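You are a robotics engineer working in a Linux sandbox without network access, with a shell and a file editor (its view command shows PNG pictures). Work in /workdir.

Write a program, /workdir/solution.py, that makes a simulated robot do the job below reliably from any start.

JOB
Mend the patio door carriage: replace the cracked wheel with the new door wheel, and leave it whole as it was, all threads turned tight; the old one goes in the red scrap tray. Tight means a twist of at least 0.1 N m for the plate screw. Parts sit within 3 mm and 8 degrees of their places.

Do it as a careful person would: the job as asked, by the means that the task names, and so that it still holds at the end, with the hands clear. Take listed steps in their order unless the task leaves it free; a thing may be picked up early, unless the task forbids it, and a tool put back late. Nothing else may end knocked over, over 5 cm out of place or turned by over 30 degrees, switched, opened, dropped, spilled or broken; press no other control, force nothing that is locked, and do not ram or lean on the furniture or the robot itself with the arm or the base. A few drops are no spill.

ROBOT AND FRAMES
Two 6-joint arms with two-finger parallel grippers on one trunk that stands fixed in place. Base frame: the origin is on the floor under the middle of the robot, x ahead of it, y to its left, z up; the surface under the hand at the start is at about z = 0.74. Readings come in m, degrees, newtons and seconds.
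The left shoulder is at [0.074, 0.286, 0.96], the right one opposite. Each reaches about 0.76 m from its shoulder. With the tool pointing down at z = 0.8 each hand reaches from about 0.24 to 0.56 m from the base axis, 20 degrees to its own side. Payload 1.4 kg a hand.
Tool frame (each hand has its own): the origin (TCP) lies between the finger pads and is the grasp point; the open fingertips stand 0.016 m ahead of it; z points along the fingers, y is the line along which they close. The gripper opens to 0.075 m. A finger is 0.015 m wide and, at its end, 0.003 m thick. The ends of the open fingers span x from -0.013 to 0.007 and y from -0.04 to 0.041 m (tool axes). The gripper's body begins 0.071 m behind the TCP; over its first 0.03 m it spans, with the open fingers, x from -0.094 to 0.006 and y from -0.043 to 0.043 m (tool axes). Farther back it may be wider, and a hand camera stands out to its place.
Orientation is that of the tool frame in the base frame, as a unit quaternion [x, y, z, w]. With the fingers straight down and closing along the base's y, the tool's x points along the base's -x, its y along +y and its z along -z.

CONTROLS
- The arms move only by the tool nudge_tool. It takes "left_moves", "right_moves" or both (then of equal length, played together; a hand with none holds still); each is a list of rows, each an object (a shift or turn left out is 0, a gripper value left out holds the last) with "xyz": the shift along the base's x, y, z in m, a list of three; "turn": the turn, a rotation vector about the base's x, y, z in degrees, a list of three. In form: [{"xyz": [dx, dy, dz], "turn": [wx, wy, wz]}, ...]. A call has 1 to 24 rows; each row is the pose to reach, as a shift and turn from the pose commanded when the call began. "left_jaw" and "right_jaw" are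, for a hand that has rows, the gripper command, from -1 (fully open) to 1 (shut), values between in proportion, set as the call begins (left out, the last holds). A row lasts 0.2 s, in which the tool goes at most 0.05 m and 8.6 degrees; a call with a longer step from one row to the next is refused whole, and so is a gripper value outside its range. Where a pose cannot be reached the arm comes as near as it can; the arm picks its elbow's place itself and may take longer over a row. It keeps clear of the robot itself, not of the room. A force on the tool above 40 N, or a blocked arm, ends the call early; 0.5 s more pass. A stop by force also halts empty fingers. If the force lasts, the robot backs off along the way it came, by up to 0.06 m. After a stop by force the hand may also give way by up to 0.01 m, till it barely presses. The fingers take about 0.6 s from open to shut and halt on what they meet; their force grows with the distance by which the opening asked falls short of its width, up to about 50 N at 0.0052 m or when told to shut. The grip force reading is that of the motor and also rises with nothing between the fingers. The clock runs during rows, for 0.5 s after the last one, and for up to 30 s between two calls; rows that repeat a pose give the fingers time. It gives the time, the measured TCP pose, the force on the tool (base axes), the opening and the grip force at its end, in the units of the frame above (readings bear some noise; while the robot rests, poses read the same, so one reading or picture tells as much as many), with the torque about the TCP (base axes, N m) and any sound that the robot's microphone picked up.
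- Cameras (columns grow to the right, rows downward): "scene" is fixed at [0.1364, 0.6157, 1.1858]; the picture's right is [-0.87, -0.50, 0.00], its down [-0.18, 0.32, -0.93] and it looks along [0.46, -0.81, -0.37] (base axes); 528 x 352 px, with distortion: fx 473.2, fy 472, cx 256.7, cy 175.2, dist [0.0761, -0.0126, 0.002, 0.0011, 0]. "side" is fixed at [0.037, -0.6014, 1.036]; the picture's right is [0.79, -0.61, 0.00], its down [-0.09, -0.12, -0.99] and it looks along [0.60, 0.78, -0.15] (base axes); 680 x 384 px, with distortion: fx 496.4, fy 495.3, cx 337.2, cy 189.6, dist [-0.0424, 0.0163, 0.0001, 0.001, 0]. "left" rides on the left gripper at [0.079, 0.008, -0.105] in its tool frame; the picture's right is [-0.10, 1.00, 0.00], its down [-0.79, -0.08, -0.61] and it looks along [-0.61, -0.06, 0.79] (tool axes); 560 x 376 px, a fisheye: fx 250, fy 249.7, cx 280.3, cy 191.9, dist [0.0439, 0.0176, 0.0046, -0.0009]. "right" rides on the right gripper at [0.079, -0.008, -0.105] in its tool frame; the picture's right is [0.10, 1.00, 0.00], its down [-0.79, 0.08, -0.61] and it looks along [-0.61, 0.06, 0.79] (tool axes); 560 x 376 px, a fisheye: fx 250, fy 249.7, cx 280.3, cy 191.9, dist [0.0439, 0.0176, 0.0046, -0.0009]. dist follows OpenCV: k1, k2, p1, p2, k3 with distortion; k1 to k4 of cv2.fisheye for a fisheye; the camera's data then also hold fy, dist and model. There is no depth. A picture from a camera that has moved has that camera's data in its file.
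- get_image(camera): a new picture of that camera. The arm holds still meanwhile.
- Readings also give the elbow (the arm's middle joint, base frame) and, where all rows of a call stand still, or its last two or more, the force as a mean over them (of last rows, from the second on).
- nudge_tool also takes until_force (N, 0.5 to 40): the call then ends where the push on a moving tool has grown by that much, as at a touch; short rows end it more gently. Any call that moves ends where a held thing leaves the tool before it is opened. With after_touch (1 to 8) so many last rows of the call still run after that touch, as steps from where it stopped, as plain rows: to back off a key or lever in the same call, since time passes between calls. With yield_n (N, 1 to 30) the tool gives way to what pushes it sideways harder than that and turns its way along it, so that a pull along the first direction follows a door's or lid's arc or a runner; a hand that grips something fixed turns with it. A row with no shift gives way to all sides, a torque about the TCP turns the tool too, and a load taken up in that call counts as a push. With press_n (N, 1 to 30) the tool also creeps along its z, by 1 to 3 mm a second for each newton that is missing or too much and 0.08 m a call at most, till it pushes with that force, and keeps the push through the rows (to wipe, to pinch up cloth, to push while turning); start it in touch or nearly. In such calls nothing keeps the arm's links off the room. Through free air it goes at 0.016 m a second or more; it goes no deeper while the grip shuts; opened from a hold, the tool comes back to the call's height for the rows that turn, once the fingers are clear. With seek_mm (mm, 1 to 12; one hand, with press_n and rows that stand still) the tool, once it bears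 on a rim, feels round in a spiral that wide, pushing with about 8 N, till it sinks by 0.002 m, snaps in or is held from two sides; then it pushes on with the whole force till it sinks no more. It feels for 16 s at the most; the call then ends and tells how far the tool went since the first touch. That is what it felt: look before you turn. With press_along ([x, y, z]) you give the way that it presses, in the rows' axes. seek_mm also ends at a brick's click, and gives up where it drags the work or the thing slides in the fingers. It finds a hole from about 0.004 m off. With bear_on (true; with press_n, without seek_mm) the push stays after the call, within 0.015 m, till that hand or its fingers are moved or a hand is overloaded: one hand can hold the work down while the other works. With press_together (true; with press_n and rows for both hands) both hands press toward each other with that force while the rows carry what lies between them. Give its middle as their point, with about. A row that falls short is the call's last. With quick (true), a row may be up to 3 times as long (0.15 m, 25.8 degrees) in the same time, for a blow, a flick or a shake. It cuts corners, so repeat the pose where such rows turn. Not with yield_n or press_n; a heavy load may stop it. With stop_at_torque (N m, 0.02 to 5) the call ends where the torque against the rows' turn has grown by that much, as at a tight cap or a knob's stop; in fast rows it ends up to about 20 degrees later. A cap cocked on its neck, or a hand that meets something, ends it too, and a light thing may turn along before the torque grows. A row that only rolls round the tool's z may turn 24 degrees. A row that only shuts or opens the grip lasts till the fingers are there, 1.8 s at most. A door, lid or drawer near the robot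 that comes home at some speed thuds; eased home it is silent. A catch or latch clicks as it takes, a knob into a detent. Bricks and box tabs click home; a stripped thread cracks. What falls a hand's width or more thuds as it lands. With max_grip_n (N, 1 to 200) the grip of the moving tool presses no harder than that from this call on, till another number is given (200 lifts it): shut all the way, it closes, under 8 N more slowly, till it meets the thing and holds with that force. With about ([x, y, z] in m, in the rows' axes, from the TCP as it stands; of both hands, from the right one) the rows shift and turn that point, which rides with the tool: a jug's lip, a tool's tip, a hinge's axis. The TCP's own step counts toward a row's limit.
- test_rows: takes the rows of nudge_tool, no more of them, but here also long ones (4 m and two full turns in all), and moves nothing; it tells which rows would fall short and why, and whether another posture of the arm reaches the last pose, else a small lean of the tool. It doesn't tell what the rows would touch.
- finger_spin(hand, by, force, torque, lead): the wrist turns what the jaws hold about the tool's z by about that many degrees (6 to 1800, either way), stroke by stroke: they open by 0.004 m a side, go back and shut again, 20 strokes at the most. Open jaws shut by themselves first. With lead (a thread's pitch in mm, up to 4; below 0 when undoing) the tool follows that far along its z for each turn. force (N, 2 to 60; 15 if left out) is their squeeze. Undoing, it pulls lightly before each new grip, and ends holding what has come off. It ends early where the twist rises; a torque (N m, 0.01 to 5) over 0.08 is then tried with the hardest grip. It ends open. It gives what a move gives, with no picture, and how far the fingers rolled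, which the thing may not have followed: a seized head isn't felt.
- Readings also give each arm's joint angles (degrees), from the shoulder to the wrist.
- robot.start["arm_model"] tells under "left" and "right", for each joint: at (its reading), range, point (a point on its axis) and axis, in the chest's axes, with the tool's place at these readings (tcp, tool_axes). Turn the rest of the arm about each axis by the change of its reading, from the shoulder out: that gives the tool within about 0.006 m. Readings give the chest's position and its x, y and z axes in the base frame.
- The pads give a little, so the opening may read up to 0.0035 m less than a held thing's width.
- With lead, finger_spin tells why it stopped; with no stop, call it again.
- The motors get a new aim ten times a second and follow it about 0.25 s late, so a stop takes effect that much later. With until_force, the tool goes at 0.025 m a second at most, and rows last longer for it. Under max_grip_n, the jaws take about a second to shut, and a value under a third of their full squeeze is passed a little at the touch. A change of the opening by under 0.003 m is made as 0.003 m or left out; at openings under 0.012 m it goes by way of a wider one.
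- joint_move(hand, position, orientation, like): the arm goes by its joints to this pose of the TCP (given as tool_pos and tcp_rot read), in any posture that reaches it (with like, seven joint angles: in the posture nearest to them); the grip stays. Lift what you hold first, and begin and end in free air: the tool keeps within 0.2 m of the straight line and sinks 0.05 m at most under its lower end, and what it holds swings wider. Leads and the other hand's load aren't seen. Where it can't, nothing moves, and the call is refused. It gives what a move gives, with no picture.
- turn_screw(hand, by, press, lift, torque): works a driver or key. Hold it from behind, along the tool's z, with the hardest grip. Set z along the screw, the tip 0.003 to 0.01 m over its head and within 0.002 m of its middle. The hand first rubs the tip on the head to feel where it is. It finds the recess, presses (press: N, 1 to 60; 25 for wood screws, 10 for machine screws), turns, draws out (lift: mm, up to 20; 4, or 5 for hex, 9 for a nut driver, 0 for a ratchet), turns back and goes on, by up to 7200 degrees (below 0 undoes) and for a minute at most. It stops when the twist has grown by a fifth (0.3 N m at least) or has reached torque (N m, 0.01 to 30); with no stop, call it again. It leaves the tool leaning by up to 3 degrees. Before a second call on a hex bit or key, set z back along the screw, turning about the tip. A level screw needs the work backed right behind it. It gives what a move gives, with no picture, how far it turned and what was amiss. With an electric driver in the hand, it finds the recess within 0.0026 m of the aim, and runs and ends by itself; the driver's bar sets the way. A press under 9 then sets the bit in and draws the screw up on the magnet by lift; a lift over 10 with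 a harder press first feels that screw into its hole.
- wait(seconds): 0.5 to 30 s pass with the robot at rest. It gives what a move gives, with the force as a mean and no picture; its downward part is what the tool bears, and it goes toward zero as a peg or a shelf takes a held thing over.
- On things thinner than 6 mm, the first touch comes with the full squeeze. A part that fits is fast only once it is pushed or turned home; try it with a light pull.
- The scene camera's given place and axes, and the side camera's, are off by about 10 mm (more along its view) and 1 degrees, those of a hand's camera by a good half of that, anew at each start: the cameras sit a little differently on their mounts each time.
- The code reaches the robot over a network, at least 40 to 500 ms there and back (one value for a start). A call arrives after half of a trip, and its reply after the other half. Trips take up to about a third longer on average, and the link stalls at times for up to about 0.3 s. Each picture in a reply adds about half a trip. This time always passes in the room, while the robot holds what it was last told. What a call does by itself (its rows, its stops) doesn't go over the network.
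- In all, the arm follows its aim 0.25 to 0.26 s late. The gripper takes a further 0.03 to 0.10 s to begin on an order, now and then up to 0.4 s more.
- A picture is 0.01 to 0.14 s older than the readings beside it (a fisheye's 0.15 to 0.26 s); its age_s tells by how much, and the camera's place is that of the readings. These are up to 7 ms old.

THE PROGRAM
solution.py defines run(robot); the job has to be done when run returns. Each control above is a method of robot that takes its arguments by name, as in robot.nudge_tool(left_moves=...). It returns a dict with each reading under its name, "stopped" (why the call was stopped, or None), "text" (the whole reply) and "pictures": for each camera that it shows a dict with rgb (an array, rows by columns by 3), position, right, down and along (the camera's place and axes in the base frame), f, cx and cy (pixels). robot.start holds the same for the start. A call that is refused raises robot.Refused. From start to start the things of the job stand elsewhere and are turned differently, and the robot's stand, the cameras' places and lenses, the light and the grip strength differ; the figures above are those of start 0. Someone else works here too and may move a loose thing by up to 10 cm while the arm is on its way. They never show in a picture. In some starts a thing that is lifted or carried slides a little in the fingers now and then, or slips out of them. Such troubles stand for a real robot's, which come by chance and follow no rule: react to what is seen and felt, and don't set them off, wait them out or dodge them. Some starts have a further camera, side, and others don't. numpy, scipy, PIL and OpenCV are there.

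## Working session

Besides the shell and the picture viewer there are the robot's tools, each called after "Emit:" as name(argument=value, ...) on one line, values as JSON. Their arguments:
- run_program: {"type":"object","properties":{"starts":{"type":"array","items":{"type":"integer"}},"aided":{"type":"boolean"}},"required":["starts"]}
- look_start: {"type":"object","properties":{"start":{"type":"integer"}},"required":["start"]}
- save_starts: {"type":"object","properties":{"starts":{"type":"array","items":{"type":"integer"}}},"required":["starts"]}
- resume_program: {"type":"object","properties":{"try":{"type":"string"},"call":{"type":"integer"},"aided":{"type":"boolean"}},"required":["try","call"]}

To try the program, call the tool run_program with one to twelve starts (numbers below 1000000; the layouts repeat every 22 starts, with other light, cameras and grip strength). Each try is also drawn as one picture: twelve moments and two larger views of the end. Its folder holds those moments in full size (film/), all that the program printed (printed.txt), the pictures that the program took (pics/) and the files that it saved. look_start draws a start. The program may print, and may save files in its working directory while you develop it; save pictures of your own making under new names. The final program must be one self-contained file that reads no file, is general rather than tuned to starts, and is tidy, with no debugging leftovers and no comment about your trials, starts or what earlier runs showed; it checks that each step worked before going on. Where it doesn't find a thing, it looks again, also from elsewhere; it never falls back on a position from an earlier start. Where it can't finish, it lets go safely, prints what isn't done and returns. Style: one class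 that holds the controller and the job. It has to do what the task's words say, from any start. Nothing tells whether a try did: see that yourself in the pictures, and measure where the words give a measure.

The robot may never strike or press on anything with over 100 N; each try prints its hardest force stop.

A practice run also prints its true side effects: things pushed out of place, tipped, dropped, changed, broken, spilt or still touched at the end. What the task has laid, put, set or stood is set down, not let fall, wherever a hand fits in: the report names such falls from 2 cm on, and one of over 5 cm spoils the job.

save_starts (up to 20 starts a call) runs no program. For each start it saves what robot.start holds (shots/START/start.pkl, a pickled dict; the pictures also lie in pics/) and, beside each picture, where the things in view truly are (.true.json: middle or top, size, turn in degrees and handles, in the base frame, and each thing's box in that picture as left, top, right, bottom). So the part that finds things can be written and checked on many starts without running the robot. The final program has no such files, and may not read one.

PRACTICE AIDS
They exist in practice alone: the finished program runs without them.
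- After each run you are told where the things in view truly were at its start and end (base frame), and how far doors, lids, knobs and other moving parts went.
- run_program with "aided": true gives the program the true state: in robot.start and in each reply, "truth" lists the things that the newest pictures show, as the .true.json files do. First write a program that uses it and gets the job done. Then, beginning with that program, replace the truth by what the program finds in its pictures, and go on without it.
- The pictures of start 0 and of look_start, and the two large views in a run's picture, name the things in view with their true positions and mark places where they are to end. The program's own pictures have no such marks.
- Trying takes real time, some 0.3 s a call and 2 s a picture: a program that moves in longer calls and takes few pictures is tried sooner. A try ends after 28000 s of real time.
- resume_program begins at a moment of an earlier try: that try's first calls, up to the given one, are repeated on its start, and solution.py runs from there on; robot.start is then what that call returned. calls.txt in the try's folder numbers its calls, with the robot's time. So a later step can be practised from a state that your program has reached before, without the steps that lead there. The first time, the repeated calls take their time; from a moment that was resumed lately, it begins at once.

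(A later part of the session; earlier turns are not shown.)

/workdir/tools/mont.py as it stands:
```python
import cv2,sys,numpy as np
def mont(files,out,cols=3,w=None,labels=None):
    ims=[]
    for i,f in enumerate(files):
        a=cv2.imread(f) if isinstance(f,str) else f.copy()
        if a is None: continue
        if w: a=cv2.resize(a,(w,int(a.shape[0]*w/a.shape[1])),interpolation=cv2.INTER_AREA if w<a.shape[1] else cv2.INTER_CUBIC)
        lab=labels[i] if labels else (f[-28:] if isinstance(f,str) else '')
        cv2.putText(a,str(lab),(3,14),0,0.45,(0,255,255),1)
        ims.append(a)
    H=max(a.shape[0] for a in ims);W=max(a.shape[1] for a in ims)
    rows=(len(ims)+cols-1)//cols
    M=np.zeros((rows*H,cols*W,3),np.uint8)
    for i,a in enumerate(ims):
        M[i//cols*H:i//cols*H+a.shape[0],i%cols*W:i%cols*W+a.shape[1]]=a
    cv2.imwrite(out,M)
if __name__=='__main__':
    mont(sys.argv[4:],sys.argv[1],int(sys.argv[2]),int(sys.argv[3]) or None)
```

```bash
cd /workdir; cat src/a_geom.py src/b_vision.py src/c_arm.py src/d_shapes.py
```

```text
"""Mends the patio door carriage: swaps the cracked wheel for the new one."""
import cv2
import numpy as np
from scipy.optimize import least_squares
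from scipy.spatial import ConvexHull
from scipy.spatial.transform import Rotation

MM = 0.001
DEG = np.pi / 180
UP = np.array([0.0, 0.0, 1.0])


# ---------------------------------------------------------------- poses (4 x 4 matrices)

def pose(xyz=(0, 0, 0), rotvec=(0, 0, 0)):
    out = np.eye(4)
    out[:3, :3] = cv2.Rodrigues(np.array(rotvec, float))[0]
    out[:3, 3] = xyz
    return out


def inv(a):
    out = np.eye(4)
    out[:3, :3] = a[:3, :3].T
    out[:3, 3] = -a[:3, :3].T @ a[:3, 3]
    return out


def apply(a, points):
    return np.asarray(points, float) @ a[:3, :3].T + a[:3, 3]


def twist(step, pivot):
    """The motion that turns by step[3:] about the pivot and shifts by step[:3]."""
    out = pose(rotvec=step[3:6])
    out[:3, 3] = pivot - out[:3, :3] @ pivot + step[:3]
    return out


def gap(to, start):
    """Shift and rotation vector from one pose to another."""
    turn = Rotation.from_matrix(to[:3, :3] @ start[:3, :3].T).as_rotvec()
    return np.concatenate([to[:3, 3] - start[:3, 3], turn])


def moved(a, step):
    return twist(np.asarray(step, float), a[:3, 3]) @ a


def raised(a, height):
    return pose((0, 0, height)) @ a


def heading(a):
    return np.arctan2(a[1, 0] - a[0, 1], a[0, 0] + a[1, 1])


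def standing(xyz, yaw=0.0):
    return pose(xyz, (0, 0, yaw))


def hand_pose(xyz, yaw=0.0, pitch=0.0):
    """Fingers down, tipped forward by pitch, and turned about the vertical by yaw."""
    return standing(xyz, yaw) @ pose(rotvec=(0, np.pi - pitch, 0))


def unit(v):
    return v / (np.linalg.norm(v, axis=-1, keepdims=True) + 1e-12)


def norm(v):
    return np.linalg.norm(v, axis=-1)


# ---------------------------------------------------------------- shapes
# A shape is a list of pieces. A piece may have: "planes", a convex solid that hides what is behind it;
# "edges", points with tangents; "side", the wall of an upright cylinder, whose outline depends on the view.

def solid(corners):
    return {"planes": np.unique(ConvexHull(corners).equations.round(7), axis=0), "corners": np.array(corners)}


def line(a, b, step=4 * MM, trim=1 * MM):
    a, b = np.array(a, float), np.array(b, float)
    length = norm(b - a)
    count = max(1, int(round(length / step)))
    along = (trim + (np.arange(count) + 0.5) / count * (length - 2 * trim))[:, None]
    return {"edges": np.hstack([a + along * unit(b - a), np.tile(unit(b - a), (count, 1))])}


def circle(x, y, z, radius, count=24):
    angle = (np.arange(count) + 0.5) * 2 * np.pi / count
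    c, s, o = np.cos(angle), np.sin(angle), np.zeros(count)
    return {"edges": np.stack([x + radius * c, y + radius * s, z + o, -s, c, o], 1)}


def outline(corners, **spacing):
    return [line(a, b, **spacing) for a, b in zip(corners, list(corners[1:]) + [corners[0]])]


def rectangle(x0, x1, y0, y1, z):
    return [(x0, y0, z), (x1, y0, z), (x1, y1, z), (x0, y1, z)]


def box(x0, x1, y0, y1, z0, z1, edges="tbs", **spacing):
    """A box with the edges of its (t)op, (b)ottom and (s)ides."""
    low, high = rectangle(x0, x1, y0, y1, z0), rectangle(x0, x1, y0, y1, z1)
    out = [solid(low + high)]
    out += outline(high, **spacing) if "t" in edges else []
    out += outline(low, **spacing) if "b" in edges else []
    out += [line(a, b, **spacing) for a, b in zip(low, high)] if "s" in edges else []
    return out


def disc(x, y, z0, z1, radius, edges="tbs", count=24, step=3 * MM):
    """An upright cylinder with the edges of its (t)op, (b)ottom and (s)ide."""
    out = [solid(np.vstack([circle(x, y, z, radius, 16)["edges"][:, :3] for z in (z0, z1)]))]
    out += [circle(x, y, z, radius, count) for z, key in ((z1, "t"), (z0, "b")) if key in edges]
    if "s" in edges:
        out.append({"side": (x, y, radius, line((0, 0, z0), (0, 0, z1), step, 0)["edges"][:, 2])})
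    return out


def placed(shape, at):
    """The shape as it stands at an upright pose."""
    out = []
    for piece in shape:
        if "corners" in piece:
            out.append(solid(apply(at, piece["corners"])))
        elif "edges" in piece:
            out.append({"edges": np.hstack([apply(at, piece["edges"][:, :3]), piece["edges"][:, 3:] @ at[:3, :3].T])})
        else:
            x, y, radius, heights = piece["side"]
            x, y, z = apply(at, (x, y, 0))
            out.append({"side": (x, y, radius, heights + z)})
    return out


def edge_points(shape, eye):
    """Points and tangents of a shape's edges for an eye in the shape's frame."""
    rows = [piece["edges"] for piece in shape if "edges" in piece]
    for x, y, radius, heights in (piece["side"] for piece in shape if "side" in piece):
        facing = np.arctan2(eye[1] - y, eye[0] - x)
        half = np.arccos(min(1.0, radius / (np.hypot(eye[0] - x, eye[1] - y) + 1e-9)))
        for angle in (facing - half, facing + half):
            rows.append([(x + radius * np.cos(angle), y + radius * np.sin(angle), z, 0, 0, 1) for z in heights])
    return np.vstack(rows)


def hidden(eye, points, shape, at, margin=-0.25 * MM):
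    """Which points the shape's solids, grown by the margin, hide from the eye."""
    back = inv(at)
    eye, points = apply(back, eye), apply(back, points)
    out = np.zeros(len(points), bool)
    for planes in (piece["planes"] for piece in shape if "planes" in piece):
        outside = planes[:, :3] @ eye + planes[:, 3] - margin
        rate = (points - eye) @ planes[:, :3].T
        cross = -outside / np.where(np.abs(rate) < 1e-12, 1e-12, rate)
        enter = np.where(rate < 0, cross, 0).max(1).clip(0)
        leave = np.where(rate >= 0, cross, 1).min(1).clip(None, 1)
        out |= enter < leave
    return out


# ---------------------------------------------------------------- pictures
# A view is a picture's dict with "pose", the camera's best known pose, and "screens", what may block the view.

def make_view(picture):
    view = dict(picture)
    axes = np.array([picture["right"], picture["down"], picture["along"]]).T
    view["read"] = pose(picture["position"], Rotation.from_matrix(axes).as_rotvec())
    view["pose"] = view["read"].copy()
    view["screens"] = []
    view["image"] = cv2.GaussianBlur(np.asarray(picture["rgb"], np.float32), (0, 0), 0.6)
    return view


def project(view, points):
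    p = apply(inv(view["pose"]), points)
    k = view.get("dist", np.zeros(5))
    if view.get("model") == "fisheye":
        radius = np.hypot(p[..., 0], p[..., 1]) + 1e-12
        angle = np.arctan2(radius, p[..., 2])
        a2 = angle ** 2
        scale = angle * (1 + a2 * (k[0] + a2 * (k[1] + a2 * (k[2] + a2 * k[3])))) / radius
        x, y = p[..., 0] * scale, p[..., 1] * scale
        off = angle > 1.15
    else:
        a, b = p[..., 0] / p[..., 2], p[..., 1] / p[..., 2]
        r2 = a * a + b * b
        scale = 1 + r2 * (k[0] + r2 * (k[1] + r2 * k[4]))
        x = a * scale + 2 * k[2] * a * b + k[3] * (r2 + 2 * a * a)
        y = b * scale + k[2] * (r2 + 2 * b * b) + 2 * k[3] * a * b
        off = (p[..., 2] <= 0) | (r2 > 1.2)
    pixels = np.stack([view["f"] * x + view["cx"], view.get("fy", view["f"]) * y + view["cy"]], -1)
    pixels[off] = -1000
    return pixels


def in_frame(view, pixels, border=3):
    rows, columns = view["image"].shape[:2]
    return ((pixels > border) & (pixels < (columns - 1 - border, rows - 1 - border))).all(-1)


def in_sight(view, points):
    flat = np.reshape(points, (-1, 3))
    seen = in_frame(view, project(view, flat))
    for shape, at, margin in view["screens"]:
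        seen[seen] = ~hidden(view["pose"][:3, 3], flat[seen], shape, at, margin)
    return seen.reshape(np.shape(points)[:-1])


def sample(image, pixels):
    flat = np.asarray(pixels, np.float32).reshape(-1, 2)
    padded = np.zeros((-(-len(flat) // 512) * 512 or 512, 2), np.float32)
    padded[:len(flat)] = flat
    out = cv2.remap(image, padded.reshape(-1, 512, 2), None, cv2.INTER_LINEAR, borderMode=cv2.BORDER_REPLICATE)
    return out.reshape(len(padded), -1)[:len(flat)].reshape(np.shape(pixels)[:-1] + image.shape[2:])


def visible_edges(view, shape, at):
    """The shape's edge points that the view should show, in the shape's frame, with their normals in the picture."""
    eye = view["pose"][:3, 3]
    edges = edge_points(shape, apply(inv(at), eye))
    points = apply(at, edges[:, :3])
    keep = in_sight(view, points)
    keep[keep] = ~hidden(eye, points[keep], shape, at)
    edges, points = edges[keep], points[keep]
    tangents = unit(project(view, points + 1e-5 * edges[:, 3:] @ at[:3, :3].T) - project(view, points))
    return edges[:, :3], tangents[:, ::-1] * (1, -1)


def edge_strength(view, pixels, normals, reach):
    """Colour change per pixel across each edge point, at half-pixel offsets along its normal."""
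    offsets = np.arange(-np.ceil(2 * reach) - 2, np.ceil(2 * reach) + 3) / 2
    across = pixels[:, None] + offsets[None, :, None] * normals[:, None]
    along = (normals[:, ::-1] * (1, -1))[:, None]
    colours = sum(sample(view["image"], across + k * along) for k in (-1, 0, 1)) / 3
    return offsets[1:-1], norm(colours[:, 2:] - colours[:, :-2])


def find_edges(view, pixels, normals, reach):
    """For each edge point the offset of the likeliest edge along its normal, and that edge's weight."""
    offsets, strength = edge_strength(view, pixels, normals, reach)
    before, here, after = strength[:, :-2], strength[:, 1:-1], strength[:, 2:]
    peaks = (here >= before) & (here > after) & (here > 4)
    merit = peaks * np.sqrt(here.clip(0, 60)) * np.exp(-1.5 * (offsets[1:-1] / reach) ** 2)
    index = (np.arange(len(pixels)), merit.argmax(1))
    bend = np.minimum(before[index] - 2 * here[index] + after[index], -1e-6)
    offset = offsets[1:-1][index[1]] + (0.25 * (before[index] - after[index]) / bend).clip(-0.25, 0.25)
    return offset, peaks[index] * ((here[index] - 4) / 14).clip(0, 1)


def spread(shift, turn):
    """Covariance of a twist from its standard deviations in mm and degrees (one value or three each)."""
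    return np.diag(np.concatenate([np.ones(3) * shift * MM, np.ones(3) * turn * DEG]) ** 2)


def fit(views, shape, guess, doubt, pivot=None, start=None, reaches=(5, 3.5, 2.5, 2, 1.5, 1.5)):
    """Lays the shape's edges on those in the views. doubt is the covariance of the guess, as a twist about the pivot.

    Returns the pose "at", its covariance "doubt", the "share" of the edges that was found and their "count".
    """
    pivot = guess[:3, 3] if pivot is None else pivot
    prior = np.linalg.inv(doubt)
    step = np.zeros(6) if start is None else np.array(start, float)
    nudges = 1e-5 * np.eye(6)
    result = {"at": guess, "doubt": doubt, "share": 0.0, "count": 0.0, "step": np.zeros(6), "surprise": 0.0}
    for reach in reaches:
        at = twist(step, pivot) @ guess
        nudged = np.array([twist(step + nudge, pivot) @ guess for nudge in nudges])
        slopes, offsets, weights = [np.zeros((0, 6))], [[]], [[]]
        for view in views:
            local, normals = visible_edges(view, shape, at)
            if len(local):
                pixels = project(view, apply(at, local))
                shifted = project(view, local @ nudged[:, :3, :3].transpose(0, 2, 1) + nudged[:, None, :3, 3])
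                slopes.append((((shifted - pixels) * normals).sum(-1) / 1e-5).T.clip(-1e5, 1e5))
                offset, weight = find_edges(view, pixels, normals, reach)
                offsets.append(offset)
                weights.append(weight)
        slopes, offsets, weights = np.vstack(slopes), np.concatenate(offsets), np.concatenate(weights)
        if len(offsets) < 6:
            return result
        change = np.zeros(6)
        for width in (reach, reach * 0.6, reach * 0.4, reach * 0.4):
            trust = weights / (1 + ((offsets - slopes @ change) / width) ** 2) ** 2
            information = slopes.T @ (slopes * trust[:, None]) + prior
            change = np.linalg.solve(information, slopes.T @ (trust * offsets) - prior @ step)
        step = step + change
        count = float((weights * np.exp(-0.5 * ((offsets - slopes @ change) / 0.6) ** 2)).sum())
        result = {"at": twist(step, pivot) @ guess, "doubt": np.linalg.inv(information), "step": step,
                  "share": count / len(offsets), "count": count, "surprise": float(step @ prior @ step)}
    return result


def search(views, shape, guess, doubt, pivot=None, draws=1500, tries=4):
    """Like fit, but first looks through all the poses that the doubt allows for good places to start from."""
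    pivot = guess[:3, 3] if pivot is None else pivot
    root = np.linalg.cholesky(doubt)
    rng = np.random.default_rng(0)
    seen = [(view,) + visible_edges(view, shape, guess) for view in views]
    seen = [(view, local[::len(local) // 150 + 1], normals[::len(local) // 150 + 1])
            for view, local, normals in seen if len(local)]

    def merit(draw, blur):
        steps = draw @ root.T
        turns = Rotation.from_rotvec(steps[:, 3:]).as_matrix().transpose(0, 2, 1)
        total = -0.004 * (draw ** 2).sum(1)
        for view, local, normals in seen:
            pixels = project(view, (apply(guess, local) - pivot) @ turns + pivot + steps[:, None, :3])
            total += sample_edge_map(view, blur, pixels, normals).mean(1) / len(seen)
        return total

    crowd = rng.normal(size=(draws, 6))
    crowd[0] = 0
    leaders = crowd[np.argsort(-merit(crowd, 3.0))[:12]]
    for blur, stride in ((3.0, 0.4), (3.0, 0.25), (2.0, 0.2), (2.0, 0.12), (1.0, 0.1), (1.0, 0.05)):
        crowd = leaders[:, None] + stride * rng.normal(size=(len(leaders), 50, 6)) * (np.arange(50) > 0)[:, None]
        merits = merit(crowd.reshape(-1, 6), blur).reshape(len(leaders), -1)
        leaders = crowd[np.arange(len(leaders)), merits.argmax(1)][np.argsort(-merits.max(1))]
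    fits = [fit(views, shape, guess, doubt, pivot, root @ draw) for draw in leaders[:tries]]
    return max(fits, key=lambda found: found["share"] - 0.002 * found["surprise"])


def sample_edge_map(view, blur, pixels, normals):
    """How much edge of the right direction lies near each pixel."""
    maps = view.setdefault("edge maps", {})
    if blur not in maps:
        dx, dy = (cv2.Sobel(view["image"], cv2.CV_32F, k, 1 - k) / 8 for k in (1, 0))
        xx, yy, xy = (dx * dx).sum(-1), (dy * dy).sum(-1), (dx * dy).sum(-1)
        size = np.sqrt(xx + yy) + 1e-6
        weight = ((size - 3) / 12).clip(0, 1) / size ** 2
        layers = np.dstack([(xx + yy) * weight, (xx - yy) * weight, 2 * xy * weight]).astype(np.float32)
        maps[blur] = cv2.GaussianBlur(layers, (0, 0), blur) * (1 + blur) / 2
    nx, ny = normals[:, 0], normals[:, 1]
    layers = sample(maps[blur], pixels)
    aligned = layers[..., 1] * (nx * nx - ny * ny) + layers[..., 2] * 2 * nx * ny
    return np.minimum(0.8 * aligned + 0.2 * layers[..., 0], 0.7) * in_frame(view, pixels)


# ---------------------------------------------------------------- arms

def make_arm(start, hand):
    """The chain of an arm's six joints, in the base frame, from the robot's own description."""
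    model = start["arm_model"][hand]
    chest = pose(start["chest position"])
    chest[:3, :3] = np.array(start["chest axes"]).T
    used = [k for k, axis in enumerate(model["axis"]) if any(axis)]
    tool = pose(model["tcp"], Rotation.from_matrix(np.array(model["tool_axes"]).T).as_rotvec())
    return {"points": apply(chest, model["point"])[used], "axes": unit(np.array(model["axis"])[used] @ chest[:3, :3].T),
            "home": np.radians(model["at"])[used], "range": np.radians(model["range"])[used], "tool": chest @ tool,
            "used": used}


def forward(arm, angles):
    """The tool's pose at these joint angles, its Jacobian, and a point on each joint's axis."""
    carry, axes, points = np.eye(4), [], []
    for point, axis, turn in zip(arm["points"], arm["axes"], angles - arm["home"]):
        axes.append(carry[:3, :3] @ axis)
        points.append(apply(carry, point))
        carry = carry @ twist(np.concatenate([np.zeros(3), axis * turn]), point)
    tool, axes, points = carry @ arm["tool"], np.array(axes), np.array(points)
    return tool, np.hstack([np.cross(axes, tool[:3, 3] - points), axes]).T, points


def solve(arm, goal):
    """Joint angles for a tool pose, and the least room in degrees that a joint has left (below 0: out of reach)."""
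    angles = arm["home"].copy()
    low, high = arm["range"].T.copy()
    low[2] = max(low[2], 16 * DEG)
    for _ in range(40):
        tool, jacobian, _ = forward(arm, angles)
        error = gap(goal, tool)
        if norm(error) < 1e-6:
            break
        change = np.linalg.solve(jacobian.T @ jacobian + 1e-6 * np.eye(6), jacobian.T @ error)
        angles = (angles + change * min(1.0, 0.5 / np.abs(change).max())).clip(low, high)
    room = np.minimum(angles - low, high - angles) * (1, 1, 0.5, 1, 1, 1)
    return angles, room.min() / DEG - norm(error) / MM


# ---------------------------------------------------------------- the things, measured in m
# The carriage's frame lies on the bench under the plate's middle, with y along the plate and the wheels toward -x.

BENCH = 0.74
PINS = [np.array([-0.006, y, 0.045]) for y in (-0.04, 0.04)]
SCREWS = [np.array([0.0, y, 0.045]) for y in (-0.094, 0.094)]

STAND = box(-0.04401, 0.04201, -0.1279, 0.1279, 0, 0.0069) + box(-0.0319, 0.0295, -0.1141, 0.1141, 0.0069, 0.0137)
STAND += [piece for x in (-0.0371, 0.035) for y in (-0.1211, 0.1211)
          for piece in disc(x, y, 0.0069, 0.009, 0.0025, "t", 8)]
BODY = [piece for y0, y1 in ((-0.1052, -0.0831), (0.0831, 0.1052))
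        for piece in box(-0.0231, 0.0231, y0, y1, 0.0137, 0.0385, "bs")]
PLATE = box(-0.0231, 0.0231, -0.1052, 0.1052, 0.0385, 0.045, "tb") + box(-0.0056, 0.0056, -0.0245, 0.0245, 0.045, 0.0565, "tb")
PLATE += [circle(*pin, 0.0063) for pin in PINS]
STRIP = box(-0.0153, 0.0153, -0.0401, 0.0401, 0, 0.0128)
STRIP += [piece for y in (-0.022, 0.022)
          for piece in outline(rectangle(-0.0035, 0.0035, y - 0.0035, y + 0.0035, 0.0128), step=2 * MM, trim=0.5 * MM)]
BLOCK = box(-0.035, 0.035, -0.0525, 0.0525, 0, 0.07) + [circle(0, 0, 0.07, 0.0054, 14)]
TRAY = box(-0.048, 0.048, -0.06, 0.06, 0, 0.028)


def driver_shape(bar=None):
    """The driver, with its tip at the origin and the bar's red end toward -x; bar is the bar's shift along x."""
    corners = [disc(x, y, 0.118, 0.215, 0.006, "s", step=5 * MM) for x in (-0.015, 0.015) for y in (-0.015, 0.015)]
    out = [corner[1] for corner in corners] + [solid(np.vstack([corner[0]["corners"] for corner in corners]))]
    for side in (-1, 1):
        out += [line((side * 0.0195, -0.012, z), (side * 0.0195, 0.012, z)) for z in (0.1135, 0.2193)]
        out += [line((-0.012, side * 0.0195, z), (0.012, side * 0.0195, z)) for z in (0.1135, 0.2193)]
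        out += outline([(x, side * 0.0213, z) for x, z, _ in rectangle(-0.013, 0.013, 0.1263, 0.1903, 0)])
    out += disc(0, 0, 0.095, 0.1135, 0.0143, "s") + disc(0, 0, 0.012, 0.086, 0.0033, "s")
    if bar is not None:
        out += box(bar - 0.0252, bar + 0.0252, -0.004, 0.004, 0.0985, 0.1066, step=3 * MM, trim=0.5 * MM)
    return out


def finger_outline(width):
    """The edges of both fingers that their own camera sees, in the tool's frame."""
    back = np.array([(5.25, 3.3, 15), (5.3, 4.6, 8), (5.5, 6.45, -4), (5.65, 9.45, -16), (5.8, 15.35, -30),
                     (6.0, 20.2, -42), (6.1, 24.9, -54)]) * MM
    face = np.array([(-3.3, 0, 15.5), (-12.8, 0.33, 8), (-22.8, 0.52, -4), (-33.1, 1.35, -15)]) * MM
    tip = np.array([(5.25, 0.4, 16), (5.25, 2.6, 16)]) * MM
    out = []
    for side in (-1, 1):
        for chain, step in ((back, 2 * MM), (face, 3 * MM), (tip, 0.4 * MM)):
            chain = (chain + (0, width / 2, 0)) * (1, side, 1)
            out += [line(a, b, step, 0) for a, b in zip(chain, chain[1:])]
    return out


def gripper_solids(width):
    """The gripper's fingers and body, in the tool's frame."""
    sections = np.array([(-4, 3.4, 16), (-14, 4.6, 8), (-34, 9.5, -16), (-66, 25, -54), (-80, 26, -71)]) * MM
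    out = []
    for side in (-1, 1):
        for pair in zip(sections, sections[1:]):
            out.append(solid([(x, side * (width / 2 + y), z) for far, thick, z in pair
                              for x in (far, 0.006) for y in (0, thick)]))
    return out + box(-0.094, 0.007, -0.05, 0.05, -0.2, -0.06, "")
```

```bash
cd /workdir; cat src/e_control.py; cat tools/debug_tail.py tools/build.sh tools/dev.py tools/base.py
```

```text
# ---------------------------------------------------------------- the controller and the job

HANDS = ("left", "right")
OPEN = 0.075
STIFFNESS = np.array([80.0, 80, 80, 10, 10, 10])
GAIN = 0.5
SWINGS = np.linspace(1, 0, 7) * (-1) ** np.arange(7)
WIGGLE = np.array([0.6, 0.7, -1.0, 1.2, 1.2, 1.5]) * DEG
# What is learnt about each arm: joint zeros, shift and turn of its foot, sag per joint, the camera's seat
# on the gripper, and a passing rest that fades as the arm moves on.
ZEROS, FOOT, SAG, SEAT, REST = slice(0, 6), slice(6, 12), slice(12, 16), slice(16, 22), slice(22, 28)
REST_DOUBT = spread(0.8, 0.2)
FIRST_DOUBT = np.diag(np.concatenate([
    (np.array([1.2, 1.2, 1.2, 2.5, 2.5, 3.5]) * DEG) ** 2, np.diag(spread(12, (0.8, 0.8, 1.5))),
    (np.array([0.12, 0.15, 0.5, 0.5]) * DEG) ** 2, np.diag(spread(5, 0.4)), np.diag(REST_DOUBT)]))


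class Unfinished(Exception):
    """A step could not be done."""


class CarriageMender:
    def __init__(self, robot):
        self.robot = robot
        self.arms = {hand: make_arm(robot.start, hand) for hand in HANDS}
        self.state, self.angles = {}, {}
        self.note(robot.start)
        self.sent = {hand: self.reading(hand) for hand in HANDS}
        self.bias = {hand: np.zeros(6) for hand in HANDS}
        self.mount = {hand: inv(self.arms[hand]["tool"]) @ make_view(robot.start["pictures"][hand])["read"]
                      for hand in HANDS}
        self.learnt = {hand: np.zeros(len(FIRST_DOUBT)) for hand in HANDS}
        self.doubt = {hand: FIRST_DOUBT.copy() for hand in HANDS}
        self.last_angles = {hand: self.arms[hand]["home"] for hand in HANDS}
        self.load = {hand: 0.0 for hand in HANDS}
        self.things = {}

    # ------------------------------------------------------------ where the hands truly are

    def reading(self, hand):
        return pose(self.state[hand + "_tool_pos"], Rotation.from_quat(self.state[hand + "_tcp_rot"]).as_rotvec())

    def width(self, hand):
        return self.state[hand + "_width"]

    def true_tool(self, hand, angles, learnt=None):
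        """The tool's true pose at these joint readings."""
        learnt = self.learnt[hand] if learnt is None else learnt
        arm = self.arms[hand]
        tool, jacobian, points = forward(arm, angles)
        weights = ((2, points[1:3].mean(0), 1.4), (3, points[2:4].mean(0), 1.0), (4, points[3], 0.4),
                   (6, apply(tool, (-0.04, 0, -0.12)), 1.0), (6, tool[:3, 3], self.load[hand] / 9.8))
        torques = np.zeros(6)
        for count, centre, mass in weights:
            lever = centre - points[:count]
            torques[:count] += 9.8 * mass * (lever[:, 0] * jacobian[4, :count] - lever[:, 1] * jacobian[3, :count])
        bent = angles + learnt[ZEROS]
        bent[1:5] += learnt[SAG] * (torques[1:5] - (9, 4.5, 0, 0))
        return moved(twist(learnt[FOOT], arm["points"][0]) @ forward(arm, bent)[0], learnt[REST])

    def seat(self, hand, learnt=None):
        """The camera's true pose in the tool's frame."""
        return moved(self.mount[hand], (self.learnt[hand] if learnt is None else learnt)[SEAT])

    def tool(self, hand):
        return self.true_tool(hand, self.angles[hand])

    def posture(self, hand, goal):
        """The joint readings at which the tool truly stands at the goal, and the room that the joints have left."""
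        wanted = goal
        for _ in range(4):
            angles, room = solve(self.arms[hand], wanted)
            wanted = moved(forward(self.arms[hand], angles)[0], gap(goal, self.true_tool(hand, angles)))
        return solve(self.arms[hand], wanted)

    def room(self, hand, goal):
        return self.posture(hand, goal)[1]

    def learn(self, hand, slopes, expected, found):
        """Takes a fit of a twist that depends on what is learnt into that knowledge."""
        gain = self.doubt[hand] @ slopes.T @ np.linalg.inv(expected)
        self.learnt[hand] = self.learnt[hand] + gain @ found["step"]
        self.doubt[hand] = self.doubt[hand] - gain @ (expected - found["doubt"]) @ gain.T

    def snap(self, hand):
        """A view from the hand's camera at rest, posed by what is learnt so far."""
        for _ in range(3):
            view = make_view(self.robot.get_image(camera=hand)["pictures"][hand])
            read = view["read"] @ inv(self.mount[hand])
            if norm(gap(read, self.reading(hand))[:3]) < 2.5 * MM:
                break
            self.pause(0.5)
        self.angles[hand] = solve(self.arms[hand], read)[0]
        view["hand"], view["angles"] = hand, self.angles[hand]
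        keep = np.exp(-norm(view["angles"] - self.last_angles[hand]) / (40 * DEG) - 0.05)
        fade = np.ones(len(FIRST_DOUBT))
        fade[REST] = keep
        self.learnt[hand] = self.learnt[hand] * fade
        self.doubt[hand] = self.doubt[hand] * np.outer(fade, fade)
        self.doubt[hand][REST, REST] += (1 - keep ** 2) * REST_DOUBT
        self.last_angles[hand] = view["angles"]
        self.pose_view(view)
        return view

    def pose_view(self, view, but=()):
        """Sets the view's pose, and lets the grippers and all known things but the named ones screen it."""
        hand = view["hand"]
        view["tool"] = self.true_tool(hand, view["angles"])
        view["pose"] = view["tool"] @ self.seat(hand)
        view["screens"] = [(gripper_solids(self.width(h)), self.tool(h), (1.5 if h == hand else 6) * MM) for h in HANDS]
        view["screens"] += [(thing["shape"], self.where(name), thing.get("margin", 0.0))
                            for name, thing in self.things.items() if name not in but]

    def where(self, name):
        thing = self.things[name]
        return self.tool(thing["hand"]) @ thing["at"] if thing.get("hand") else thing["at"]

    def view_slopes(self, view, pivot):
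        """How the camera's pose, as a twist about the pivot, depends on what is learnt."""
        hand, slopes, here = view["hand"], [], pose(pivot)
        for nudge in 1e-6 * np.eye(len(FIRST_DOUBT)):
            learnt = self.learnt[hand] + nudge
            camera = self.true_tool(hand, view["angles"], learnt) @ self.seat(hand, learnt)
            slopes.append(gap(camera @ inv(view["pose"]) @ here, here) / 1e-6)
        return np.array(slopes).T

    def sight(self, view, names, least=0.42):
        """Corrects the view, and what is learnt about its arm, by things whose places are known."""
        hand = view["hand"]
        self.pose_view(view, names)
        anchor = self.where(names[0])
        shape = [piece for name in names for piece in placed(self.things[name]["shape"], inv(anchor) @ self.where(name))]
        pivot = view["tool"][:3, 3]
        slopes = -self.view_slopes(view, pivot)
        expected = slopes @ self.doubt[hand] @ slopes.T
        found = fit([view], shape, anchor, expected, pivot, reaches=(3, 2.5, 2, 1.5, 1.5))
        if found["share"] < 0.6 or np.trace(expected[3:, 3:]) > (0.8 * DEG) ** 2:
            found = max(found, search([view], shape, anchor, expected * 2, pivot), key=lambda f: f["share"])
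        good = found["share"] > least and found["count"] > 40
        log("sight", hand, names, round(found["share"], 2), int(found["count"]), fmt(found["step"]), round(found["surprise"], 1))
        if good:
            if found["surprise"] > 25:
                self.doubt[hand][REST, REST] += np.outer(found["step"], found["step"]) + REST_DOUBT
                expected = slopes @ self.doubt[hand] @ slopes.T
            found = fit([view], shape, anchor, expected / 3, pivot, found["step"], reaches=(1.5, 1.5))
            self.learn(hand, slopes, expected, {"step": found["step"], "doubt": found["doubt"] * 3})
        self.pose_view(view)
        return good

    def locate(self, view, name, doubt, least=0.42):
        """Finds a loose thing near where it is thought to be, and learns from the bench that it stands on."""
        hand, thing = view["hand"], self.things[name]
        self.pose_view(view, [name])
        pivot = thing["at"][:3, 3]
        slopes = -self.view_slopes(view, pivot)
        expected = slopes @ self.doubt[hand] @ slopes.T + doubt
        found = search([view], thing["shape"], thing["at"], expected)
        log("locate", hand, name, round(found["share"], 2), int(found["count"]), fmt(found["step"]), round(found["surprise"], 1))
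        good = found["share"] > least and found["count"] > 15
        if good:
            found = fit([view], thing["shape"], thing["at"], expected / 3, pivot, found["step"], reaches=(1.5, 1.5))
            self.learn(hand, slopes, expected, {"step": found["step"], "doubt": found["doubt"] * 3})
            thing["at"] = moved(thing["at"], doubt @ np.linalg.solve(expected, found["step"]))
        self.pose_view(view)
        return good

    def find_held(self, view, name, doubt):
        """Finds how a thing sits in the hand whose camera took the view; doubt is about the TCP, in the tool's axes."""
        thing = self.things[name]
        self.pose_view(view, [name])
        axes = np.kron(np.eye(2), view["tool"][:3, :3])
        found = search([view], thing["shape"], view["tool"] @ thing["at"], axes @ doubt @ axes.T, view["tool"][:3, 3])
        log("held", name, round(found["share"], 2), int(found["count"]), fmt(axes.T @ found["step"]))
        if found["share"] > 0.42:
            thing["at"] = inv(view["tool"]) @ found["at"]
        self.pose_view(view)
        return found["share"] > 0.42

    def find_seat(self, view):
        """Learns how the camera sits on its gripper from the outline of the fingers."""
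        hand = view["hand"]
        own = dict(view, pose=self.seat(hand), screens=[])
        slopes = -np.eye(len(FIRST_DOUBT))[SEAT]
        expected = slopes @ self.doubt[hand] @ slopes.T
        found = search([own], finger_outline(self.width(hand)), np.eye(4), expected, own["pose"][:3, 3], 4000, 8)
        log("seat", hand, round(found["share"], 2), fmt(found["step"]))
        if found["share"] > 0.55:
            self.learn(hand, slopes, expected, found)
        return found["share"] > 0.55

    # ------------------------------------------------------------ moving

    def note(self, reply):
        """Takes in a reply. The joint readings tell a tool's turn better than its own reading does."""
        self.state = reply
        for hand, arm in self.arms.items():
            angles = np.radians(reply[hand + "_joint angles"])[arm["used"]]
            tool, jacobian, _ = forward(arm, angles)
            error = gap(self.reading(hand), tool) * (1, 1, 1, 0.25, 0.25, 0.25)
            self.angles[hand] = angles + np.linalg.solve(jacobian.T @ jacobian + 1e-6 * np.eye(6), jacobian.T @ error)

    def pause(self, seconds):
        self.note(self.robot.wait(seconds=seconds))

    def give(self, hand, angles):
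        """By how much each joint yields to a newton of weight at the TCP."""
        return -forward(self.arms[hand], angles)[1][2] / STIFFNESS

    def command(self, hand, angles):
        """The pose to ask for so that the soft joints come to these angles under their load."""
        return forward(self.arms[hand], angles + self.bias[hand] - self.load[hand] * self.give(hand, angles))[0]

    def play(self, hand, poses, **options):
        """Sends poses, one a row. Returns why the arm stopped early, or None."""
        while poses:
            batch, poses = poses[:24], poses[24:]
            steps = [gap(each, self.sent[hand]) for each in batch]
            rows = [{"xyz": step[:3].tolist(), "turn": np.degrees(step[3:]).tolist()} for step in steps]
            self.note(self.robot.nudge_tool(**{hand + "_moves": rows}, **options))
            self.sent[hand] = batch[-1]
            log("   play", hand, len(rows), fmt(gap(self.command(hand, self.angles[hand]), self.sent[hand])), self.state[hand + "_wrist_force"], self.width(hand), self.state["stopped"] or "", options or "")
            if self.state["stopped"]:
                self.sent = {each: self.reading(each) for each in HANDS}
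                return self.state["stopped"]
        return None

    def rows_along(self, start, corners, stride):
        """Rows from a pose through the corners, which start and end gently."""
        rows = []
        for corner in corners:
            step = gap(corner, start)
            count = int(np.ceil(1.3 * max(norm(step[:3]) / stride, norm(step[3:]) / (6 * DEG), 1e-6)))
            for part in np.arange(1, count + 1) / count:
                rows.append(moved(start, step * (part - 0.3 * np.sin(2 * np.pi * part) / (2 * np.pi))))
            start = corner
        return rows

    def wiggle(self, hand, angles, size):
        """Rows that shake every joint less and less, so that friction leaves none of them off its aim."""
        return [self.command(hand, angles + size * WIGGLE * part) for part in SWINGS]

    def move(self, hand, *goals, settle=0.0, stride=0.035, load=None, **options):
        """Takes the tool along straight lines through true poses. settle: how widely to wiggle at the end."""
        self.load[hand] = self.load[hand] if load is None else load
        postures = [self.posture(hand, goal)[0] for goal in goals]
        rows = self.rows_along(self.sent[hand], [self.command(hand, angles) for angles in postures], stride)
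        rows += self.wiggle(hand, postures[-1], settle) if settle else []
        stopped = self.play(hand, rows + rows[-1:], **options)
        if settle and not stopped:
            self.bias[hand] = self.bias[hand] + GAIN * (postures[-1] - self.angles[hand])
        return stopped

    def align(self, hand, goal, point=(0, 0, 0), within=0.7 * MM, tries=5):
        """Settles the tool till a point of it is, seen from above, where the goal has it. Returns the miss."""
        for _ in range(tries):
            self.move(hand, goal, settle=0.8)
            miss = apply(self.tool(hand), point) - apply(goal, point)
            log("   align", np.round(miss / MM, 1))
            if norm(miss * (1, 1, 0.4)) < within:
                break
        return miss

    def grip(self, hand, width, force=200):
        """Sets the jaws to an opening, or with 0 shuts them with this force. Returns the opening."""
        rows = [self.sent[hand]] * (4 if width else 7)
        self.play(hand, rows, max_grip_n=force, **{hand + "_jaw": float(1 - 2 * width / OPEN)})
        return self.width(hand)


import pickle, base64, zlib
np.set_printoptions(precision=4,suppress=True,linewidth=200)
def fmt(g): return np.round(np.r_[g[:3]/MM,g[3:]/DEG],1)
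_log=open('log.txt','w')
def log(*a): print(*a,file=_log,flush=True)
def truth(o,name,near=None):
    ts=[t for t in o['truth'] if t['name']==name or (name=='bar' and t['name'].startswith('way'))]
    if near is not None: ts.sort(key=lambda t:norm(np.array(t['centre'])-near))
    return ts[0] if ts else None
class Counted:
    def __init__(s,robot,n=0): s.r=robot; s.n=n; s.start=robot.start; s.Refused=robot.Refused
    def __getattr__(s,k):
        f=getattr(s.r,k)
        def g(**a):
            out=f(**a); s.n+=1; s.last=out
            return out
        return g
def checkpoint(m,name):
    d={k:v for k,v in m.__dict__.items() if k not in('robot',)}
    d['state']={k:v for k,v in d['state'].items() if k!='pictures'}
    pickle.dump((m.robot.n,d),open(f'ck_{name}.pkl','wb')); log('=== checkpoint',name,'call',m.robot.n,'clock',m.state['clock'])
def restore(robot):
    n,d=pickle.loads(zlib.decompress(base64.b64decode(CK)))
    m=CarriageMender.__new__(CarriageMender); m.__dict__.update(d); m.robot=Counted(robot,n); return m
def keep(view,name):
    pickle.dump({k:v for k,v in view.items() if k not in('edge maps','image')},open(f'v_{name}.pkl','wb'))
def tr(m,*names):
    for t in m.robot.last.get('truth',[]):
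        if any(n in t['name'] for n in names): log('      T',t['name'][:32],t.get('centre'),t.get('yaw'),t.get('tilt'),t.get('now'),t.get('pivot'),t.get('axis'))
def tipat(m): return np.round(apply(inv(m.where('carriage')),m.where('driver')[:3,3])/MM,1)
def tail(m): return m.state['text'].split('chest axes')[1].split(']]')[1]
def brief(m,*names):
    log('      T',' | '.join(f"{t['name'][-12:]} {t.get('pivot',t.get('centre'))} {t.get('yaw',t.get('now'))} {t.get('tilt',t.get('axis'))}" for t in m.robot.last.get('truth',[]) if any(n in t['name'] for n in names)))
#!/bin/bash
# usage: build.sh experiment.py [checkpoint.pkl]
cd /workdir; cat src/[a-y]_*.py tools/debug_tail.py "$1" > solution.py
if [ -n "$2" ]; then python3 - "$2" >> solution.py <<'EOP'
import sys,zlib,base64,pickle
b=open(sys.argv[1],'rb').read()
print("\nCK=%r"%base64.b64encode(zlib.compress(b)))
print('resume at call',pickle.loads(b)[0],file=sys.stderr)
EOP
fi
python3 -m py_compile solution.py
import sys,glob,json,pickle,time,os
_fs=sorted(glob.glob('/workdir/src/[a-y]_*.py'))
exec(''.join(open(f).read() for f in _fs))
np.set_printoptions(precision=4,suppress=True,linewidth=170)
sys.path.insert(0,'/workdir/tools')
from mont import mont
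from crop import crop
def load(f):
    d=json.load(open(f[:-4]+'.json')); d['rgb']=cv2.imread(f)[...,::-1].copy(); d['file']=f
    return make_view(d)
def draw(view,items,k=3,roi=None,pad=15,col=(0,255,0)):
    pts=[project(view,apply(at,visible_edges(view,sh,at)[0])) for sh,at in items]
    allp=np.vstack(pts+[np.zeros((0,2))])
    H,W=view['rgb'].shape[:2]
    if roi is None:
        roi=(0,0,W,H) if not len(allp) else (int(max(0,allp[:,0].min()-pad)),int(max(0,allp[:,1].min()-pad)),int(min(W,allp[:,0].max()+pad)),int(min(H,allp[:,1].max()+pad)))
    if k>20: k=min(k/(roi[2]-roi[0]),0.75*k/(roi[3]-roi[1]))
    b=crop(np.ascontiguousarray(view['rgb'][...,::-1]),*roi,k)
    for i,p in enumerate(pts):
        for u in p:
            cv2.circle(b,tuple(np.round(((u-roi[:2]+0.5)*k-0.5)*16).astype(int).tolist()),16,[col,(255,0,255),(0,255,255),(255,255,0)][i%4],-1,cv2.LINE_AA,4)
    return b
def fmt(g): return np.round(np.r_[g[:3]/MM,g[3:]/DEG],2)
def bundle(make,D,views,ats,free,iters=6,doubt=None,reach=2,shared=False,quiet=False):
    """refine dims D[free] and per-view (or shared) poses"""
    D=dict(D); ats=[a.copy() for a in ats]
    nv=1 if shared else len(views)
    P=np.linalg.inv(spread(20,10) if doubt is None else doubt)
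    for it in range(iters):
        sh=make(D); shs=[make({**D,k:D[k]+1e-7}) for k in free]
        n=len(free)+6*nv; H=np.zeros((n,n)); g=np.zeros(n); res=[]
        for i,(v,at) in enumerate(zip(views,ats)):
            j=0 if shared else i
            eye=v['pose'][:3,3]; le=apply(inv(at),eye)
            E=edge_points(sh,le); pts=apply(at,E[:,:3]); keep=in_sight(v,pts)&~hidden(eye,pts,sh,at)
            if keep.sum()<3: continue
            pts=pts[keep]; u=project(v,pts); t=unit(project(v,pts+1e-5*E[keep,3:]@at[:3,:3].T)-u); nn=t[:,::-1]*(1,-1)
            off,w=find_edges(v,u,nn,reach); w=w/(1+(off/(0.4*reach))**2)**2
            J=np.zeros((len(u),n))
            for a,s2 in enumerate(shs):
                E2=edge_points(s2,le)
                if len(E2)==len(E): J[:,a]=((project(v,apply(at,E2[keep,:3]))-u)*nn).sum(1)/1e-7
            for a in range(6):
                J[:,len(free)+6*j+a]=((project(v,apply(twist(1e-6*np.eye(6)[a],at[:3,3]),pts))-u)*nn).sum(1)/1e-6
            H+=J.T@(J*w[:,None]); g+=J.T@(w*off); res.append((w*off**2).sum()/w.sum())
        for j in range(nv): H[len(free)+6*j:len(free)+6*j+6,len(free)+6*j:len(free)+6*j+6]+=P
        H[np.arange(len(free)),np.arange(len(free))]+=1/.005**2
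        x=np.linalg.solve(H,g)
        for a,k in enumerate(free): D[k]+=x[a]
        for i in range(len(views)):
            j=0 if shared else i
            ats[i]=moved(ats[i],x[len(free)+6*j:len(free)+6*j+6])
    sd=np.sqrt(np.diag(np.linalg.inv(H)))
    if not quiet: print('rms',round(float(np.sqrt(np.mean(res))),3),' '.join(f'{k}={D[k]*1000:.2f}({sd[a]*1000:.2f})' for a,k in enumerate(free)))
    return D,ats
def layout(s):
    th={}
    for k in (s,s+22,s-22):
        for f in glob.glob(f'/workdir/shots/{k}/pics/*.true.json'):
            for t in json.load(open(f))['things']:
                n=t['name']
                if n=='door wheel' and t['centre'][2]<0.755: n='new'
                th[n]=t
    return th
def kept(f):
    v=pickle.load(open(f,'rb')); v['image']=cv2.GaussianBlur(np.asarray(v['rgb'],np.float32),(0,0),0.6); return v
def ck(f):
    n,d=pickle.load(open(f,'rb')); m=CarriageMender.__new__(CarriageMender); m.__dict__.update(d); return m
def log(*a): print(*a)
import numpy as np, cv2, json, glob, pickle, sys
from scipy.spatial.transform import Rotation as Rot
from scipy.optimize import least_squares
np.set_printoptions(precision=4,suppress=True,linewidth=170)
def load(f):
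    d=json.load(open(f[:-4]+'.json'))
    d['rgb']=cv2.imread(f)[...,::-1].copy()
    return d
def campose(p):
    T=np.eye(4); R=np.array([p['right'],p['down'],p['along']]).T
    T[:3,:3]=Rot.from_matrix(R).as_matrix(); T[:3,3]=p['position']; return T
def proj(p,T,P):
    Q=(np.asarray(P,float)-T[:3,3])@T[:3,:3]
    k=p['dist']
    if p['model']=='fisheye':
        r=np.hypot(Q[...,0],Q[...,1])+1e-12; t=np.arctan2(r,Q[...,2]); t2=t*t
        s=t*(1+t2*(k[0]+t2*(k[1]+t2*(k[2]+t2*k[3]))))/r
        x,y=Q[...,0]*s,Q[...,1]*s
    else:
        a,b=Q[...,0]/Q[...,2],Q[...,1]/Q[...,2]; r2=a*a+b*b; s=1+r2*(k[0]+r2*(k[1]+r2*k[4]))
        x=a*s+2*k[2]*a*b+k[3]*(r2+2*a*a); y=b*s+k[2]*(r2+2*b*b)+2*k[3]*a*b
    return np.stack([p['f']*x+p['cx'],p['fy']*y+p['cy']],-1)
def ray(p,T,uv):
    uv=np.asarray(uv,float); x=(uv[...,0]-p['cx'])/p['f']; y=(uv[...,1]-p['cy'])/p['fy']; k=p['dist']
    if p['model']=='fisheye':
        d=np.hypot(x,y)+1e-12; t=d.copy()
        for _ in range(20):
            t2=t*t; t=d/(1+t2*(k[0]+t2*(k[1]+t2*(k[2]+t2*k[3]))))
        v=np.stack([x/d*np.sin(t),y/d*np.sin(t),np.cos(t)],-1)
    else:
        a,b=x.copy(),y.copy()
        for _ in range(10):
            r2=a*a+b*b; s=1+r2*(k[0]+r2*(k[1]+r2*k[4]))
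            a,b=(x-2*k[2]*a*b-k[3]*(r2+2*a*a))/s,(y-k[2]*(r2+2*b*b)-2*k[3]*a*b)/s
        v=np.stack([a,b,np.ones_like(a)],-1); v/=np.linalg.norm(v,axis=-1,keepdims=True)
    return v@T[:3,:3].T
def onplane(p,T,uv,z,ax=2):
    d=ray(p,T,uv); return T[:3,3]+d*((z-T[ax,3])/d[...,ax])[...,None]
def mv(T,x):
    U=T.copy(); U[:3,:3]=Rot.from_rotvec(x[3:6]).as_matrix()@T[:3,:3]; U[:3,3]+=x[:3]; return U
def pnp(p,T,P,uv):
    r=least_squares(lambda x:(proj(p,mv(T,x),P)-uv).ravel(),np.zeros(6),x_scale=0.01)
    return mv(T,r.x),r.x,r.fun
```

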